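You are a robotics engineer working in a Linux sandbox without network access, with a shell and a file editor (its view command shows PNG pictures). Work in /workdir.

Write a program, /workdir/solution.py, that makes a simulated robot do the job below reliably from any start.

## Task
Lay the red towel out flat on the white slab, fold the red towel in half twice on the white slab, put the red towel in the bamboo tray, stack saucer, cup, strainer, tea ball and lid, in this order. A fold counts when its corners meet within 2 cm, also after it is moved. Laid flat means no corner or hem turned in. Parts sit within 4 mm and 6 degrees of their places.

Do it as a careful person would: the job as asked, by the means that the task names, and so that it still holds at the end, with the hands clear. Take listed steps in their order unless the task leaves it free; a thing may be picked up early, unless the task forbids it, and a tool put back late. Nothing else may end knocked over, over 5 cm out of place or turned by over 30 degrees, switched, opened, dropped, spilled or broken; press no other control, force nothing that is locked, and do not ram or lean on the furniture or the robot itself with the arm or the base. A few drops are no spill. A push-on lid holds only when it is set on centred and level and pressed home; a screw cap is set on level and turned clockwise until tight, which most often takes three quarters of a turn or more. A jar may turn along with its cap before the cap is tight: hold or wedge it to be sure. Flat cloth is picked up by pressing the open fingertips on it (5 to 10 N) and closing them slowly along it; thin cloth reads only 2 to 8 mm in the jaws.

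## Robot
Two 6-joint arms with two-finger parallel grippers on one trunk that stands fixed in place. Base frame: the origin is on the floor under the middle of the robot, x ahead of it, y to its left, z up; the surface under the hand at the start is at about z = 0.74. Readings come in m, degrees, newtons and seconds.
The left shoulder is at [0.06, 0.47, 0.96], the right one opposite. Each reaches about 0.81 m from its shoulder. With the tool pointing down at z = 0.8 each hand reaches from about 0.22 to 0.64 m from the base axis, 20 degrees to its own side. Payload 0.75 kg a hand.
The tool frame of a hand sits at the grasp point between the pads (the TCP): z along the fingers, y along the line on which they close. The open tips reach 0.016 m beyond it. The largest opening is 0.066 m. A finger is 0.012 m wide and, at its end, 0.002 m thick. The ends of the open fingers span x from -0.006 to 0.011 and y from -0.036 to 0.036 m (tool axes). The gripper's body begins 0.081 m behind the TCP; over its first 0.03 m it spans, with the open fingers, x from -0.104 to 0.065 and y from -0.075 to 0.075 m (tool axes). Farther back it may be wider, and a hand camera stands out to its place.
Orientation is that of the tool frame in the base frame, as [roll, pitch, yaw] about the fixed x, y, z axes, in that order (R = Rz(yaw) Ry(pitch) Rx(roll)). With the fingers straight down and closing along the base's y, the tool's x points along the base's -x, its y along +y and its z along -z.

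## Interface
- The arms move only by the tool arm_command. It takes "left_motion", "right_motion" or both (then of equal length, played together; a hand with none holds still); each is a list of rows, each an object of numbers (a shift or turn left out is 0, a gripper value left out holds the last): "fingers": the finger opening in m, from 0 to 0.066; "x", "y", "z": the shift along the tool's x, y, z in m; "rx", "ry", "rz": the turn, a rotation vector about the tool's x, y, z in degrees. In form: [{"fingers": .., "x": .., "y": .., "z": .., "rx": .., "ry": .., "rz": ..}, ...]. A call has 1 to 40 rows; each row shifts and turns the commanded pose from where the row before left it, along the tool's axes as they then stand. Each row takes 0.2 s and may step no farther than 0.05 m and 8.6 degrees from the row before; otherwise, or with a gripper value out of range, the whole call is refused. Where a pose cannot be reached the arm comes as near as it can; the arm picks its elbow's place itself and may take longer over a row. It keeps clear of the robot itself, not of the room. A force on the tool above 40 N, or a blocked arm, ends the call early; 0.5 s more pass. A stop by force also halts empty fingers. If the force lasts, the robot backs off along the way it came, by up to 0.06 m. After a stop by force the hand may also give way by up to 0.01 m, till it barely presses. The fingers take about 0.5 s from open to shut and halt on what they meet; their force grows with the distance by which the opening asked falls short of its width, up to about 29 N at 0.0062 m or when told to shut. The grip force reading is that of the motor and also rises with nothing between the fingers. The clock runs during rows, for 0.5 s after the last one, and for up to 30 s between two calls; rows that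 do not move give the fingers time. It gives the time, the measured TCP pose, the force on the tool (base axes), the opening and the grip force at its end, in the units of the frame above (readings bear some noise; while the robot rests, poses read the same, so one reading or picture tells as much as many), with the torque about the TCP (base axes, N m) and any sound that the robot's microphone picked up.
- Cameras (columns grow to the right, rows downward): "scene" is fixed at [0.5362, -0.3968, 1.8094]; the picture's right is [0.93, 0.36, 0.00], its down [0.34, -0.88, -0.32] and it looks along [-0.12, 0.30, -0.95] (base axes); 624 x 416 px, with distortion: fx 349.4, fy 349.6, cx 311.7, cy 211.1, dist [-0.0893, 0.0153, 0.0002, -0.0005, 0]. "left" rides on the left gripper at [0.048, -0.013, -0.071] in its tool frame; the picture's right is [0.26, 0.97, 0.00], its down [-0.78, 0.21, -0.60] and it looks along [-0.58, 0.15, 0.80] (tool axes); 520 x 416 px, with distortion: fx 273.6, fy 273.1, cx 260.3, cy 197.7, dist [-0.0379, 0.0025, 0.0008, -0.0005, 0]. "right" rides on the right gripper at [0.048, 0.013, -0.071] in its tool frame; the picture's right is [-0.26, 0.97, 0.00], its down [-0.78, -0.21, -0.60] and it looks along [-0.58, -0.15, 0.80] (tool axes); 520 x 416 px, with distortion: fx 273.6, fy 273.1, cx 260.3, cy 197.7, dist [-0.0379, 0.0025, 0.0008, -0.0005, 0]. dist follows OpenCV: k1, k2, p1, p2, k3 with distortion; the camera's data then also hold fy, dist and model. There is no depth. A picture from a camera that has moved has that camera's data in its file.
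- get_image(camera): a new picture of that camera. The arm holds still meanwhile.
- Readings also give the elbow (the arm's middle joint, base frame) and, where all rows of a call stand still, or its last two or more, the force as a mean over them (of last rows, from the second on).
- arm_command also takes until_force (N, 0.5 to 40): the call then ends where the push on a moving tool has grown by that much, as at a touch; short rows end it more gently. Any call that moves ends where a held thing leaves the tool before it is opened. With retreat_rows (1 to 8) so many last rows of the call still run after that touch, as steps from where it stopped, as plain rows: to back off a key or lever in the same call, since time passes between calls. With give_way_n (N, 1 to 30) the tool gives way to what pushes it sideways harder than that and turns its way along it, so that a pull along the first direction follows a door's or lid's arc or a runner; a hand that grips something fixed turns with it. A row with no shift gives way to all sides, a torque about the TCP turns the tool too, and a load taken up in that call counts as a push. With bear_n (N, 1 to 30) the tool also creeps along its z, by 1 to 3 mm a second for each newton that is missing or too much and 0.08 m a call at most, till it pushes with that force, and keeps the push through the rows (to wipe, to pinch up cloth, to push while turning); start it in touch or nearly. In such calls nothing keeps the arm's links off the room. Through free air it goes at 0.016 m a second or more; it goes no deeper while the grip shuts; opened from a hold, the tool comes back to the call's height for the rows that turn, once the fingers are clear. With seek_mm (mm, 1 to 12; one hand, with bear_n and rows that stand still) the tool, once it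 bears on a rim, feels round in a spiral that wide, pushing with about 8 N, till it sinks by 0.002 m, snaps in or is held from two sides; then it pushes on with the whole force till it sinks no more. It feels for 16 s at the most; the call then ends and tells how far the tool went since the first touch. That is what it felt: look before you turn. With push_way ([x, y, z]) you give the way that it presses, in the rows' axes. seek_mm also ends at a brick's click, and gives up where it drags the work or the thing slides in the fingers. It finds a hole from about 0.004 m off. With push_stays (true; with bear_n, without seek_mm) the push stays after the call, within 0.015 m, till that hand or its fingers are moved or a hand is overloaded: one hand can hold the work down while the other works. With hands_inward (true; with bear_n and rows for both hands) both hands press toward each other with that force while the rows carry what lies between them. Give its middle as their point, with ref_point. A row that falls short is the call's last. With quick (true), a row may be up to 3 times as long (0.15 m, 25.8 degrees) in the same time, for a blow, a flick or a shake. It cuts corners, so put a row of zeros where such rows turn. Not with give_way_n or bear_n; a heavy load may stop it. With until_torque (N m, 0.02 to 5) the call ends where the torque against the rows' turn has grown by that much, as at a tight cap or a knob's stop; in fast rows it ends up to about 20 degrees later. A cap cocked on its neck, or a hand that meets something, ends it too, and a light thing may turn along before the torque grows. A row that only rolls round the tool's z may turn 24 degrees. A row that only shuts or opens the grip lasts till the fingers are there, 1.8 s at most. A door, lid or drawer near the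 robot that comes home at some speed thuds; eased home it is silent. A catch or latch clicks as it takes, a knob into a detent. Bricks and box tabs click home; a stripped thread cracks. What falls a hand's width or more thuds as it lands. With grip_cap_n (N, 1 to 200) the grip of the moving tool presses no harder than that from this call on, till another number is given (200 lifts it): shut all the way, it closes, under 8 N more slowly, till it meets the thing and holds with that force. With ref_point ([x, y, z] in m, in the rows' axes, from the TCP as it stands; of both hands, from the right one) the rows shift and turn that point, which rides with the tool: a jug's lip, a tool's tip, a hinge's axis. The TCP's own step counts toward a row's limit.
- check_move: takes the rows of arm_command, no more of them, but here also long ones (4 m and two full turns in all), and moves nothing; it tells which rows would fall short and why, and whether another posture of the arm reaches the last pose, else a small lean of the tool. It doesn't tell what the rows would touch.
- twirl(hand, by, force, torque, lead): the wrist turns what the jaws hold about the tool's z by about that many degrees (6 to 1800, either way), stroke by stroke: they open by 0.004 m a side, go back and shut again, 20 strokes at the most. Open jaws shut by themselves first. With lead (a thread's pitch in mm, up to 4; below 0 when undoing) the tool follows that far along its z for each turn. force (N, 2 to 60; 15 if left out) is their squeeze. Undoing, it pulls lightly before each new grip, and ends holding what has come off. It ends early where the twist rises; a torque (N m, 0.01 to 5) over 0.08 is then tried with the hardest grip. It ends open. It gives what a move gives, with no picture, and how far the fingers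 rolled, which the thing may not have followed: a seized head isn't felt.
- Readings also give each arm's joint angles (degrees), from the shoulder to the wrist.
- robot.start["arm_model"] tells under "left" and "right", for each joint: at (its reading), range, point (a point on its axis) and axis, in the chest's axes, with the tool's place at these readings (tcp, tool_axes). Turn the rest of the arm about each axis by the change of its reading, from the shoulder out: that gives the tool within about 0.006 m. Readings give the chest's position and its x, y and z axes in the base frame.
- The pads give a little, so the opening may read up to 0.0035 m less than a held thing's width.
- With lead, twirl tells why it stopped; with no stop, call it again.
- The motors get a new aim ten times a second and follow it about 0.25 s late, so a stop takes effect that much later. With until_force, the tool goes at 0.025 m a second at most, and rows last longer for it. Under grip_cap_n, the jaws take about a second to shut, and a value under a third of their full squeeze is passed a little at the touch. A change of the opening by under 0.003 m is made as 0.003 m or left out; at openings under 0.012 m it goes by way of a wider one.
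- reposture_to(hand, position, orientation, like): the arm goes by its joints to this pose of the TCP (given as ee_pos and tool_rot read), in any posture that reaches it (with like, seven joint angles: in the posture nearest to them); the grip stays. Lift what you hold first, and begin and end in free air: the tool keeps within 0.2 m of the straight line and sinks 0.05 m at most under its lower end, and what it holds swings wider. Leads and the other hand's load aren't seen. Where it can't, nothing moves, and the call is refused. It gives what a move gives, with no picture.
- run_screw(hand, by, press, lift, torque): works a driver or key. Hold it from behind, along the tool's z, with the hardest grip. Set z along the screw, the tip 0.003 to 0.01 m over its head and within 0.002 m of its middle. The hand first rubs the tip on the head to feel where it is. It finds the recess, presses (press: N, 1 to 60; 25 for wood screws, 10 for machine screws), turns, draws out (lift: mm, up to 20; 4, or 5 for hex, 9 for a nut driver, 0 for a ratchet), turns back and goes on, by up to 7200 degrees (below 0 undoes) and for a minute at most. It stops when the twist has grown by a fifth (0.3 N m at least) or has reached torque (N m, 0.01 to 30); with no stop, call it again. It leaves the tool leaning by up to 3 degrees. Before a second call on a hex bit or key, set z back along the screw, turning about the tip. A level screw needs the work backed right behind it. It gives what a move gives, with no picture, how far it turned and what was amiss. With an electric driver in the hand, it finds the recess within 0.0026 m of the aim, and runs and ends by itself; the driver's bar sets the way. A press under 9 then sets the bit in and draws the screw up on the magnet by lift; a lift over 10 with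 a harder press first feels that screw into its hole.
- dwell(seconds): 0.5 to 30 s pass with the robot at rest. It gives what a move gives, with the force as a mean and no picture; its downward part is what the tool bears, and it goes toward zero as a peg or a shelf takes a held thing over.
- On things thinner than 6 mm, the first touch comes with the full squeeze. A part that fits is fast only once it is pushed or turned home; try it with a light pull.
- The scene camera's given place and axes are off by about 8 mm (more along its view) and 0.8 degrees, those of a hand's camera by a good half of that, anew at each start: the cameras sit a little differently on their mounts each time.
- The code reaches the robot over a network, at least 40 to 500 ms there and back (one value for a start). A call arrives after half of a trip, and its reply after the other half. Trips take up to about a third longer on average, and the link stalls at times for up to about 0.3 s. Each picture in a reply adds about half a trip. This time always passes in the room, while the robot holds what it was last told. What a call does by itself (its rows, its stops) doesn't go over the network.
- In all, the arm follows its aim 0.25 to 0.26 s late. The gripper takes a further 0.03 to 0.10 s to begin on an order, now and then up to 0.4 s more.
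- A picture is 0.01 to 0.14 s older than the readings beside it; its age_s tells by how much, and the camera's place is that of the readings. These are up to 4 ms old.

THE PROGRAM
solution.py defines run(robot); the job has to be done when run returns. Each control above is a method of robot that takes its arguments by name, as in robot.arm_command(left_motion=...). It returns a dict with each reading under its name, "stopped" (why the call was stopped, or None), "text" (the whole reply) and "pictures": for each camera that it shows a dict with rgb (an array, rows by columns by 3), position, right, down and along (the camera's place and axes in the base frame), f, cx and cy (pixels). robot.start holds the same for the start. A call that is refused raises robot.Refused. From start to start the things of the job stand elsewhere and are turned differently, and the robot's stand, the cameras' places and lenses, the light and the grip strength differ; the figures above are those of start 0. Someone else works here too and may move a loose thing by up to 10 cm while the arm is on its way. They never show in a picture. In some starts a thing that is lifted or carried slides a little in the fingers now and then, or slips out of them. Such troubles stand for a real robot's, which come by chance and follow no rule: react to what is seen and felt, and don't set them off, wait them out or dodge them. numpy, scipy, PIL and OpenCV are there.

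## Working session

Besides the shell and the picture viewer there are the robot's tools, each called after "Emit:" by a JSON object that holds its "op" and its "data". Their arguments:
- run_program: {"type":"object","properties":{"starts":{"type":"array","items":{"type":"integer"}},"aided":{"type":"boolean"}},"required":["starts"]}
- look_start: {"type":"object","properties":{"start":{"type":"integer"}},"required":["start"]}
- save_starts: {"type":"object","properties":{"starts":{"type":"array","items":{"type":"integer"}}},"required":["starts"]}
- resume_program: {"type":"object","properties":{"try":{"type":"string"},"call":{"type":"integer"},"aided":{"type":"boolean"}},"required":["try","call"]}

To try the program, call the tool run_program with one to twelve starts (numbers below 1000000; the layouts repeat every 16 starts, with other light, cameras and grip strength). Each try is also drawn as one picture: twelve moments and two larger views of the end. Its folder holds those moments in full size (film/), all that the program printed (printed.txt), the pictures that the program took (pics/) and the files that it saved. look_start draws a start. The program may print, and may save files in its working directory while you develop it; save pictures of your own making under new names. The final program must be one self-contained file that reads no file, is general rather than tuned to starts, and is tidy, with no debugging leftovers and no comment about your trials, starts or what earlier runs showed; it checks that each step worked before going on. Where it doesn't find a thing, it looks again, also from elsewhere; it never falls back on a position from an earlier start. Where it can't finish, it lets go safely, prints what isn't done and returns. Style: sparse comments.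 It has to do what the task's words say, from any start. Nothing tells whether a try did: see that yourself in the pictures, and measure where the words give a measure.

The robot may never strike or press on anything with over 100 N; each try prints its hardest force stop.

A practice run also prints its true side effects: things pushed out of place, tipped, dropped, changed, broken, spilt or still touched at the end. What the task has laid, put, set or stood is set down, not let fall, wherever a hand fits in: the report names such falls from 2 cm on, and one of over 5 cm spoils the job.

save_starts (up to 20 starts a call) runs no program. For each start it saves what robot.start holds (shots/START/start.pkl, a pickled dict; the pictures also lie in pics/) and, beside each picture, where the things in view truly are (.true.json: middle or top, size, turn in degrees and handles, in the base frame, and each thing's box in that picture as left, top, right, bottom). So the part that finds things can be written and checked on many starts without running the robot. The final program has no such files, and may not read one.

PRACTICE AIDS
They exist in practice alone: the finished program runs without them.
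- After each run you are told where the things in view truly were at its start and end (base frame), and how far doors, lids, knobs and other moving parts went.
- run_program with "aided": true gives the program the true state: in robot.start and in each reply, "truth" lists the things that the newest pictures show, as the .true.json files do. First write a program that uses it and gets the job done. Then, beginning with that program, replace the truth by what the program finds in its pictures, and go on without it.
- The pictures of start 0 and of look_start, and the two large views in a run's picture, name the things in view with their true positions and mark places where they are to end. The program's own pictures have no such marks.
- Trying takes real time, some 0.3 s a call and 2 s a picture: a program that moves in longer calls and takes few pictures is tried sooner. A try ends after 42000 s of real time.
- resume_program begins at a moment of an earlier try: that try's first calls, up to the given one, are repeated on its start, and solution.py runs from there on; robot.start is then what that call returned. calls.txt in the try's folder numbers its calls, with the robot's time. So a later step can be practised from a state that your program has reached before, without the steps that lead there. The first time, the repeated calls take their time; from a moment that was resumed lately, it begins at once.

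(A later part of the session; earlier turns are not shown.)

View /workdir/v/m.png

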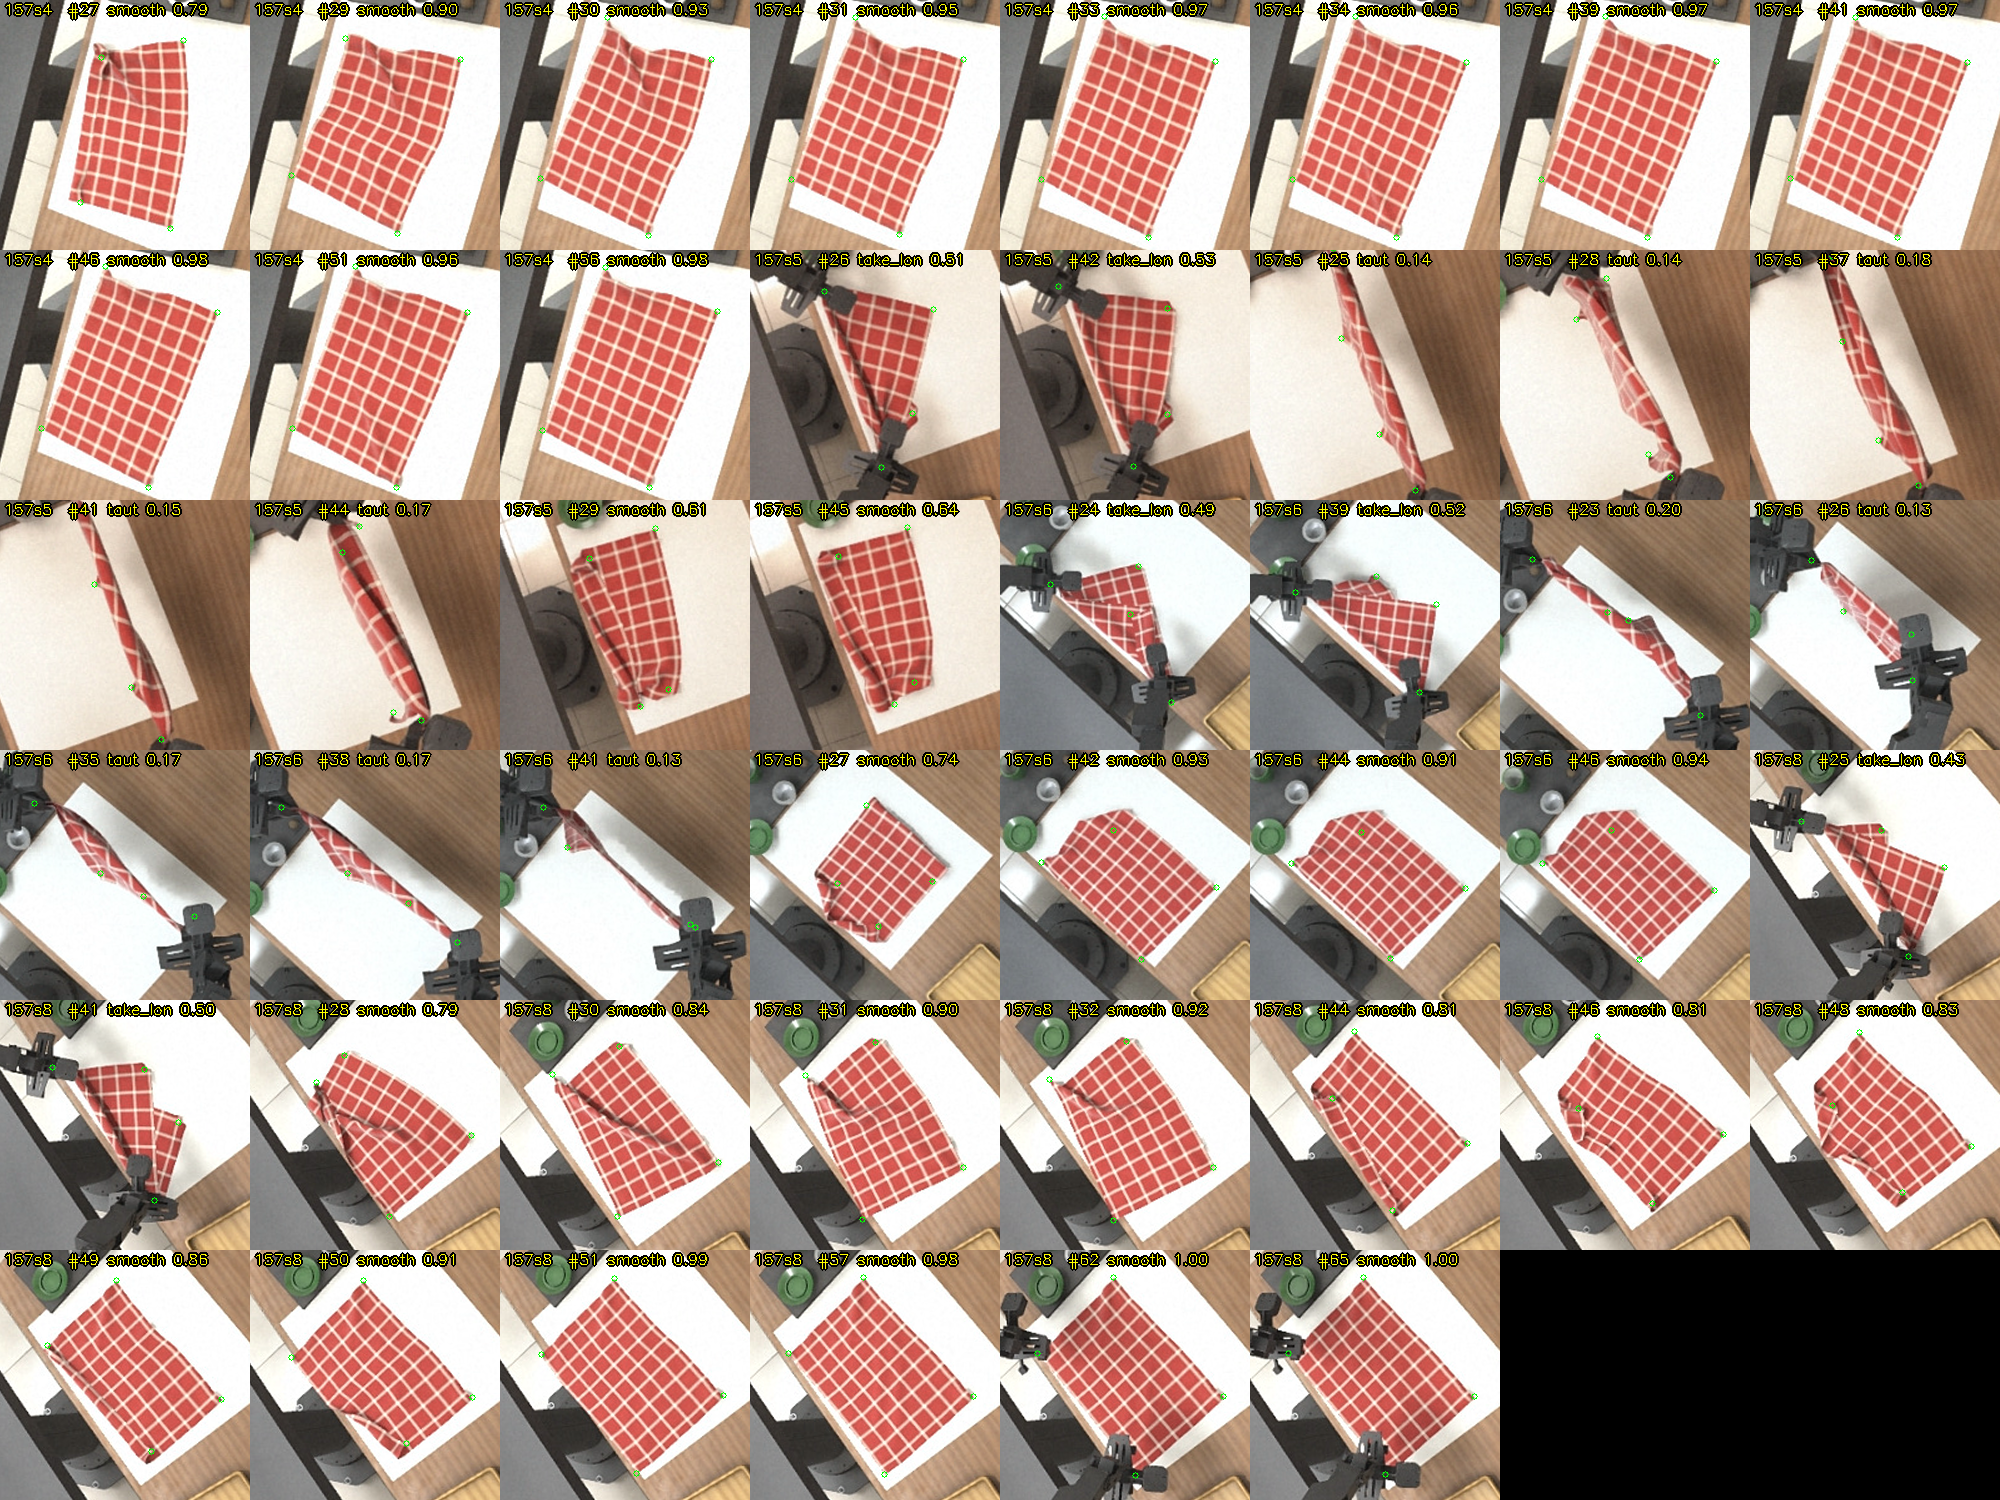

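```bash
cd /workdir && wc -l src/{base,cam,calib,cloth,dev,towel,flat,tray,fold,main,parts,tea,e54}.py
```

```text
   299 src/base.py
   118 src/cam.py
   120 src/calib.py
   162 src/cloth.py
   160 src/dev.py
   146 src/towel.py
   312 src/flat.py
    74 src/tray.py
   174 src/fold.py
    20 src/main.py
   181 src/parts.py
   304 src/tea.py
     8 src/e54.py
  2078 total
```

```bash
cd /workdir && cat src/base.py src/cam.py
```

```text
from functools import cached_property

import numpy as np
import cv2
from scipy import ndimage, optimize
from scipy.spatial.transform import Rotation as Rot

TIP = np.array([0.003, 0.0, 0.016])     # middle of the fingertips, tool axes
UPPER, FORE, WRIST = np.array([0.0595, 0.0, 0.3]), 0.3, 0.2
LOW = np.radians([-170, -100, 24, -170, 16, -172])
HIGH = np.radians([170, 68, 174, 170, 123, 172])
BAND = np.radians([0.12, 0.7, 0.4, 0.25, 0.22, 0.15])      # how far friction holds a joint behind its order
STIFF = np.array([45.0, 160, 140, 12, 35, 12])              # N m a radian
BODY_BALLS = [(x, y, -0.089, 0.017) for x in (-0.014, 0.014) for y in (-0.06, -0.03, 0, 0.03, 0.06)] + \
             [(-0.085, 0, -0.115, 0.031), (-0.045, 0, -0.125, 0.02), (0, 0, -0.125, 0.032), (0, 0, -0.16, 0.032)]
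FINGER_BALLS = [(0.003, 0.001, 0.011, 0.006), (0.002, 0.005, -0.004, 0.011), (0.001, 0.008, -0.027, 0.018), (0, 0.008, -0.055, 0.027)]
SHUT_FINGERS = np.array([(x, s * y, z) for s in (-1, 1) for xs, y, z in (((-2, 9), 4, 16), ((-12, 14), 17, -14), ((-28, 26), 42, -45)) for x in xs]) / 1000
OPEN = 0.066
SLAB = (0.4, 0.5)
UP = np.array([0.0, 0.0, 1.0])


class Trouble(Exception):
    pass


class Slip(Exception):
    pass


# ---------------------------------------------------------------- geometry

def unit(v):
    v = np.asarray(v, float)
    return v / max(np.linalg.norm(v), 1e-9)


def dist(a, b):
    return float(np.linalg.norm(np.asarray(a)[:2] - np.asarray(b)[:2]))


def heading(v):
    return np.degrees(np.arctan2(v[1], v[0]))


def direction(deg):
    return np.array([np.cos(np.radians(deg)), np.sin(np.radians(deg)), 0.0])


def wrap(angle, period=360.0):
    return (angle + period / 2) % period - period / 2


def at(p, z):
    return np.array([p[0], p[1], z], float)


def about_y(a):
    c, s = np.cos(a), np.sin(a)
    return np.array([[c, 0, s], [0, 1, 0], [-s, 0, c]])


def about_z(a):
    c, s = np.cos(a), np.sin(a)
    return np.array([[c, -s, 0], [s, c, 0], [0, 0, 1]])


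def turned(vector):
    return cv2.Rodrigues(np.array(vector, float))[0]


def turn_between(Ra, Rb):
    return Rot.from_matrix(Ra.T @ Rb).as_rotvec()


def tool(yaw, tilt=0.0, spin=0.0):
    """Fingers down, leaning by tilt toward the heading yaw and closing across it, then spun about their own axis."""
    return about_z(np.radians(yaw)) @ about_y(np.radians(180 - tilt)) @ about_z(np.radians(spin))


# ---------------------------------------------------------------- arms

class Hand:
    """Poses are those of the fingertips' middle; joint vectors are in radians, without the offsets the motors don't see."""

    def __init__(self, name, start):
        self.name, self.side = name, 1.0 if name == 'left' else -1.0
        self.shoulder = np.array(start['chest position'], float) + start['arm_model'][name]['point'][1]
        self.offset, self.shift = np.zeros(6), np.zeros(3)
        self.mount = self.load = None
        self.read(start)
        self.order = self.aim = self.slack = self.q

    def links(self, q):
        upper = about_z(q[0]) @ about_y(q[1])
        fore = upper @ about_y(q[2])
        R = fore @ about_z(q[3]) @ about_y(q[4]) @ about_z(q[5])
        elbow = self.shoulder + self.shift + upper @ UPPER
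        wrist = elbow + FORE * fore[:, 2]
        return elbow, wrist, wrist + WRIST * R[:, 2], R

    def forward(self, q):
        _, _, tcp, R = self.links(q)
        return tcp + R @ TIP, R

    def inverse(self, tip, R, near):
        w = tip - R @ TIP - WRIST * R[:, 2] - self.shoulder - self.shift
        upper, crook = np.linalg.norm(UPPER), np.arctan2(UPPER[0], UPPER[2])
        bend = np.arccos(np.clip((w @ w - upper ** 2 - FORE ** 2) / (2 * upper * FORE), -1, 1))
        rise = np.arctan2(np.hypot(w[0], w[1]), w[2]) - np.arctan2(FORE * np.sin(bend), upper + FORE * np.cos(bend))
        arm = [np.arctan2(w[1], w[0]), rise - crook, bend + crook]
        M = (about_z(arm[0]) @ about_y(arm[1] + arm[2])).T @ R
        a, b, c = np.arctan2(M[1, 2], M[0, 2]), np.arccos(np.clip(M[2, 2], -1, 1)), np.arctan2(M[2, 1], -M[2, 0])
        return near + wrap(np.array(arm + [a, b, c]) - near, 2 * np.pi)

    def read(self, reply):
        n, s = self.name, -self.side
        j = reply[n + '_joint angles']
        R = Rot.from_euler('xyz', reply[n + '_tool_rot'], degrees=True).as_matrix()
        rough = np.radians([s * j[0], j[1], j[3], s * j[4], j[5], s * j[6]])
        fine = self.inverse(reply[n + '_ee_pos'] + self.shift + R @ TIP, R, rough)
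        self.q = fine if np.abs(fine - rough).max() < 0.01 else rough
        self.gap, self.grip, self.force = reply[n + '_finger_gap'], reply[n + '_grip_force'], np.array(reply[n + '_ft_force'], float)

    def order_for(self, aim, gain=1.0):
        """The order that brings the joints to aim: friction holds each a dead band behind its order, at slack."""
        change = aim - self.slack
        moves = np.abs(change) > 0.15 * BAND
        self.slack = np.where(moves, self.slack + change, self.slack)
        self.order = np.where(moves, self.slack + np.sign(change) * BAND - (1 - gain) * change, self.order)
        self.aim = aim
        return self.order

    def row(self, a, b):
        (_, _, p, R), (_, _, p2, R2) = self.links(a), self.links(b)
        return [*map(float, R.T @ (p2 - p)), *map(float, np.degrees(turn_between(R, R2)))]

    def pushing(self, q, force):
        """The aim at which the soft joints push with this force where the fingertips are held up at q."""
        tip = self.forward(q)[0]
        return q + np.array([(self.forward(q + 1e-4 * e)[0] - tip) @ force for e in np.eye(6)]) / 1e-4 / STIFF

    @property
    def pose(self):
        return self.forward(self.q + self.offset)

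    @property
    def tip(self):
        return self.pose[0]

    @property
    def goal(self):
        return self.forward(self.aim + self.offset)

    def bearing(self, p):
        return heading(np.asarray(p)[:2] - self.shoulder[:2])

    def reaches(self, tip, R, spare=0.0):
        q = self.inverse(np.asarray(tip, float), R, np.array([0, 0, 1, 0, 1.0, 0]))
        return bool(np.all(q > LOW + np.radians(spare)) and np.all(q < HIGH - np.radians(spare)))

    def tilt_for(self, tip, yaw, wish=0.0):
        """The tilt nearest to wish with which tip is reached with ease, or None."""
        tilts = sorted(np.arange(-45.0, 80.0), key=lambda t: abs(t - wish))
        return next((t for t in tilts if self.reaches(tip, tool(yaw, t), 4)), None)

    def lean(self, tip, yaw=None, wish=0.0):
        yaw = self.bearing(tip) if yaw is None else yaw
        tilt = self.tilt_for(tip, yaw, wish)
        if tilt is None:
            raise Trouble(f'the {self.name} hand does not reach {np.round(tip, 2)}')
        return tool(yaw, tilt)

    def ease(self, tip, R, spare=4.0):
        """R, leant toward or away from the shoulder by as little as the reach needs."""
        axis = np.cross(direction(self.bearing(tip)), UP)
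        for tilt in sorted(np.radians(np.arange(-60.0, 80.0, 2)), key=abs):
            if self.reaches(tip, turned(tilt * axis) @ R, spare):
                return turned(tilt * axis) @ R
        raise Trouble(f'the {self.name} hand does not reach {np.round(tip, 2)}')

    def balls(self, tip, R, gap=OPEN):
        """Centres and radii of balls that fill the hand and the forearm."""
        fingers = [(x, s * (gap / 2 + y), z, r) for s in (-1, 1) for x, y, z, r in FINGER_BALLS]
        own = np.array(BODY_BALLS + fingers + [(0.05, -0.013 * self.side, -0.073, 0.017)])
        elbow, wrist, tcp, _ = self.links(self.inverse(np.asarray(tip, float), R, np.array([0, 0, 1, 0, 1.0, 0])))
        return np.r_[tcp + own[:, :3] @ R.T, np.linspace(wrist, elbow, 7)], np.r_[own[:, 3], [0.035] * 7]


def space(a, b):
    """Least distance between two sets of balls."""
    return float((np.linalg.norm(a[0][:, None] - b[0], axis=2) - a[1][:, None] - b[1]).min())


class Rig:
    def __init__(self, robot):
        self.robot = robot
        self.left, self.right = Hand('left', robot.start), Hand('right', robot.start)
        self.hands = (self.left, self.right)
        self.last = robot.start
        self.table = 0.74
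        self.scene = self.slab = self.slab_yaw = self.border = None
        self.white = {}

    def spacing(self, steps):
        states = {h: steps.get(h, (h.q, None)) for h in self.hands}
        return space(*(h.balls(*h.forward(q + h.offset), opening or h.gap) for h, (q, opening) in states.items()))

    def send(self, tracks, free=True, gain=1.0, **options):
        """tracks: hand -> [(joints, opening)], one a row. True if all rows were played."""
        rows, longest = {h: [] for h in tracks}, np.array([0.045, 7.8]) * (3.2 if options.get('quick') else 1)
        if min(self.spacing(dict(zip(tracks, steps))) for steps in zip(*tracks.values())) < min(self.spacing({}) - 0.004, 0):
            raise Trouble('the hands would meet')
        for steps in zip(*tracks.values()):
            before = {h: h.order for h in tracks}
            moves = {h: h.order_for(aim, gain) - before[h] for h, (aim, _) in zip(tracks, steps)}
            for n in range(1, 200):
                parts = [[h.row(before[h] + moves[h] * k / n, before[h] + moves[h] * (k + 1) / n) for k in range(n)] for h in tracks]
                if np.all(np.linalg.norm(np.reshape(parts, (-1, 2, 3)), axis=2) < longest):
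                    break
            for h, own, (_, opening) in zip(tracks, parts, steps):
                grip = {} if opening is None else {'fingers': float(np.clip(opening, 0, OPEN))}
                rows[h] += [dict(zip(('x', 'y', 'z', 'rx', 'ry', 'rz'), row), **grip) for row in own]
        played = True
        for k in range(0, len(rows[h]), 40):
            if played:
                self.last = self.robot.arm_command(**{h.name + '_motion': r[k:k + 40] for h, r in rows.items()}, **options)
                played = not (self.last['stopped'] or 'short by' in self.last['text'])
        for h in self.hands:
            h.read(self.last)
        for h in tracks:
            if not played:
                h.order = h.aim = h.slack = h.q
            elif free:
                h.order, h.slack = h.order + h.q - h.slack, h.q
        return played

    def go(self, goals, step=0.03, turn=6.0, rest=0, press=0.0, **options):
        """goals: hand -> (tip, rotation, opening) or a list of such; None keeps a value. The hands move together."""
        goals = {h: g if isinstance(g, list) else [g] for h, g in goals.items()}
        tracks = {h: [] for h in goals}
        now = {h: h.goal for h in goals}
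        for k in range(len(next(iter(goals.values())))):
            legs, n = {}, 1
            for h, g in goals.items():
                tip, R, opening = (tuple(g[k]) + (None, None))[:3]
                tip, R = now[h][0] if tip is None else np.asarray(tip, float), now[h][1] if R is None else R
                legs[h] = (*now[h], tip, turn_between(now[h][1], R), opening)
                n = max(n, np.linalg.norm(tip - now[h][0]) / step, np.degrees(np.linalg.norm(legs[h][3])) / turn)
                now[h] = (tip, R)
            n = int(np.ceil(n - 1e-6))
            for h, (a, Ra, b, w, opening) in legs.items():
                for i in range(1, n + 1):
                    near, tip = (tracks[h][-1][0] if tracks[h] else h.aim) + h.offset, a + (b - a) * i / n
                    q = h.inverse(tip, h.ease(tip, Ra @ turned(w * i / n), 0), near)
                    tracks[h].append((q - h.offset, opening))
        if press:
            tracks, options['free'] = {h: [(h.pushing(q, -press * UP), opening) for q, opening in t] for h, t in tracks.items()}, False
        return self.send({h: t + [t[-1]] * rest for h, t in tracks.items()}, **options)

    def settle(self, hands, within=0.0015, tries=3, height=None):
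        """Repeats the last aim till the fingertips are there, within that much aside and that height."""
        for _ in range(tries):
            off = [h for h in hands if dist(h.tip, h.goal[0]) > within or abs(h.tip[2] - h.goal[0][2]) > (height or within)]
            if off:
                self.send({h: [(h.aim, None)] * 2 for h in off}, gain=0.5)

    def fingers(self, hands, opening, **options):
        """Moves only the fingers, and waits till they stand."""
        for _ in range(6):
            before = [h.gap for h in hands]
            self.last = self.robot.arm_command(**{h.name + '_motion': [{'fingers': float(opening)}] for h in hands}, **options)
            for h in self.hands:
                h.read(self.last)
            if all(abs(h.gap - gap) < 0.0004 or abs(h.gap - opening) < 0.001 for h, gap in zip(hands, before)):
                break

    def picture(self, camera):
        return self.robot.get_image(camera=camera)['pictures'][camera]

    def look(self, hand=None):
        return self.place(View(self.picture(hand.name if hand else 'scene'), hand))

    def place(self, view):
        hand = view.hand
        if self.scene is None:
            return view
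        view.white = self.white[hand]
        view.clear = np.ones(view.rgb.shape[:2], np.uint8)
        if hand:
            _, _, tcp, R = hand.links(hand.q + hand.offset)
            view.p, view.R = tcp + R @ hand.mount[0], R @ hand.mount[1]
            if hand.gap > 0.02:
                view.clear[hand.fingers] = 0
            else:
                cv2.fillConvexPoly(view.clear, cv2.convexHull(view.pixels(tcp + SHUT_FINGERS @ R.T).astype(np.int32)), 0)
        else:
            view.p, view.R = self.scene
        return view


# ---------------------------------------------------------------- cameras

class View:
    """A picture with the place and axes that its camera really had."""

    def __init__(self, picture, hand=None):
        self.rgb, self.hand = picture['rgb'], hand
        self.K = np.array([[picture['f'], 0, picture['cx']], [0, picture.get('fy', picture['f']), picture['cy']], [0, 0, 1.0]])
        self.lens = np.array(picture.get('dist', np.zeros(5)), float)
        u, _, v = np.linalg.svd(np.array([picture['right'], picture['down'], picture['along']], float).T)
        self.p, self.R = np.array(picture['position'], float), u @ v
        self.f = self.K[0, 0]

    def pixels(self, points):
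        c = (np.asarray(points, float) - self.p) @ self.R
        depth = np.where(c[..., 2] > 1e-3, c[..., 2], np.nan)
        x, y = c[..., 0] / depth, c[..., 1] / depth
        k1, k2, p1, p2, k3 = self.lens
        r = x * x + y * y
        r = np.where(r < 2.5, r, np.nan)
        s = 1 + r * (k1 + r * (k2 + r * k3))
        u, v = x * s + 2 * p1 * x * y + p2 * (r + 2 * x * x), y * s + p1 * (r + 2 * y * y) + 2 * p2 * x * y
        return np.nan_to_num(np.stack([u * self.K[0, 0] + self.K[0, 2], v * self.K[1, 1] + self.K[1, 2]], -1), nan=-1e4)

    def sights(self, pixels):
        """Lines of sight in the camera's own axes."""
        pixels = np.asarray(pixels, float).reshape(-1, 1, 2)
        if not len(pixels):
            return np.zeros((0, 3))
        stop = (cv2.TERM_CRITERIA_COUNT, 20, 0)
        flat = cv2.undistortPointsIter(pixels, self.K, self.lens, None, None, stop).reshape(-1, 2)
        return np.c_[flat, np.ones(len(flat))]

    def on_plane(self, pixels, z):
        rays = self.sights(pixels) @ self.R.T
        return self.p + rays * ((z - self.p[2]) / np.minimum(rays[:, 2], -1e-3))[:, None]

    def within(self, pixels, margin=2):
        h, w = self.rgb.shape[:2]
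        return np.all((pixels >= margin) & (pixels <= np.array([w, h]) - 1 - margin), -1)


def sample(image, pixels):
    pixels = np.asarray(pixels, float)
    if image.ndim == 3:
        return np.stack([sample(image[..., k], pixels) for k in range(image.shape[2])], -1)
    return ndimage.map_coordinates(image, [pixels[..., 1], pixels[..., 0]], order=1, mode='nearest')


def edge_points(image, least):
    """Sub-pixel edge points of a smooth one-channel image, with normals toward the brighter side."""
    gx, gy = cv2.Sobel(image, cv2.CV_32F, 1, 0) / 8, cv2.Sobel(image, cv2.CV_32F, 0, 1) / 8
    size = np.hypot(gx, gy)
    ys, xs = np.nonzero(size[4:-4, 4:-4] > least)
    ys, xs = ys + 4, xs + 4
    points, mid = np.c_[xs, ys].astype(float), size[ys, xs]
    normals = np.c_[gx[ys, xs], gy[ys, xs]] / mid[:, None]
    back, front = sample(size, points - normals), sample(size, points + normals)
    crest = (mid >= back) & (mid > front)
    shift = 0.5 * (back - front) / np.minimum(back - 2 * mid + front, -1e-6)
    return (points + shift[:, None] * normals)[crest], normals[crest]


def bamboo(rgb):
    r, g, b = np.moveaxis(rgb, -1, 0)
    return (g - b > 1.02 * (r - g)) & (g - b > 0.15 * g) & (r > 0.98 * g) & (r > 0.3)


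def slab_edges(view):
    """Points where white borders on wood, and the normals toward the white."""
    rgb = cv2.GaussianBlur(view.rgb.astype(np.float32), (0, 0), 1.0) + 1
    points, normals = edge_points(np.ascontiguousarray(rgb[..., 2]), 7)
    white, wood = sample(rgb, points + 3.5 * normals), sample(rgb, points - 3.5 * normals)
    r, g, b = (wood / white).T
    keep = (white[:, 2] > 100) & (white[:, 0] < 1.3 * white[:, 2]) & (wood[:, 0] > 55)
    keep &= (r > 1.3 * b) & (r < 2.6 * b) & (r > 1.15 * g) & (r < 1.7 * g) & (g > 1.1 * b)
    for way in (3.5, 6, 9, 13, 18):
        keep &= ~bamboo(sample(rgb, points - way * normals) / white)
    return points[keep], normals[keep]


def rectangle(centre, yaw, size, z):
    """Corners, counter-clockwise from the near right one."""
    signs = np.array([[-1, -1], [1, -1], [1, 1], [-1, 1]]) * np.asarray(size) / 2
    return at(centre, z) + np.c_[signs, np.zeros(4)] @ about_z(yaw).T


def find_slab(view, z):
    """Rough centre and yaw of the slab: its edge points vote for them."""
    points, normals = slab_edges(view)
    spots = view.on_plane(points, z)[:, :2]
    along = view.on_plane(points + normals[:, ::-1] * [1, -1], z)[:, :2] - spots
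    inward = view.on_plane(points + normals, z)[:, :2] - spots
    across = along[:, ::-1] * [1, -1] / np.linalg.norm(along, axis=1)[:, None]
    across *= np.sign(np.sum(across * inward, 1))[:, None]
    grid = np.stack(np.meshgrid(np.arange(0.2, 0.8, 0.008), np.arange(-0.4, 0.4, 0.008)), -1).reshape(-1, 2)
    best = (0, None, 0)
    for yaw in np.radians(np.arange(-20, 21, 2)):
        axes, votes = about_z(yaw)[:2, :2], np.zeros(len(grid))
        local, facing, centres = spots @ axes, across @ axes, grid @ axes
        for k in (0, 1):
            for sign in (-1, 1):
                own = local[facing[:, k] * -sign > 0.95][::2]
                near = np.abs(own[:, k] - centres[:, k, None] - sign * SLAB[k] / 2) < 0.008
                near &= np.abs(own[:, 1 - k] - centres[:, 1 - k, None]) < SLAB[1 - k] / 2
                votes += np.sqrt(near.sum(1))
        if votes.max() > best[0]:
            best = (votes.max(), grid[votes.argmax()], yaw)
    return best[1:] if best[0] > 10 else None


def off_line(p, R, sights, a, b):
    """Angle by which each sight misses the line from a to b, and the line's normal in the picture."""
    normal = R.T @ np.cross(b - p, a - p)
    normal /= np.hypot(normal[0], normal[1])
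    return sights @ normal, normal[:2]
```

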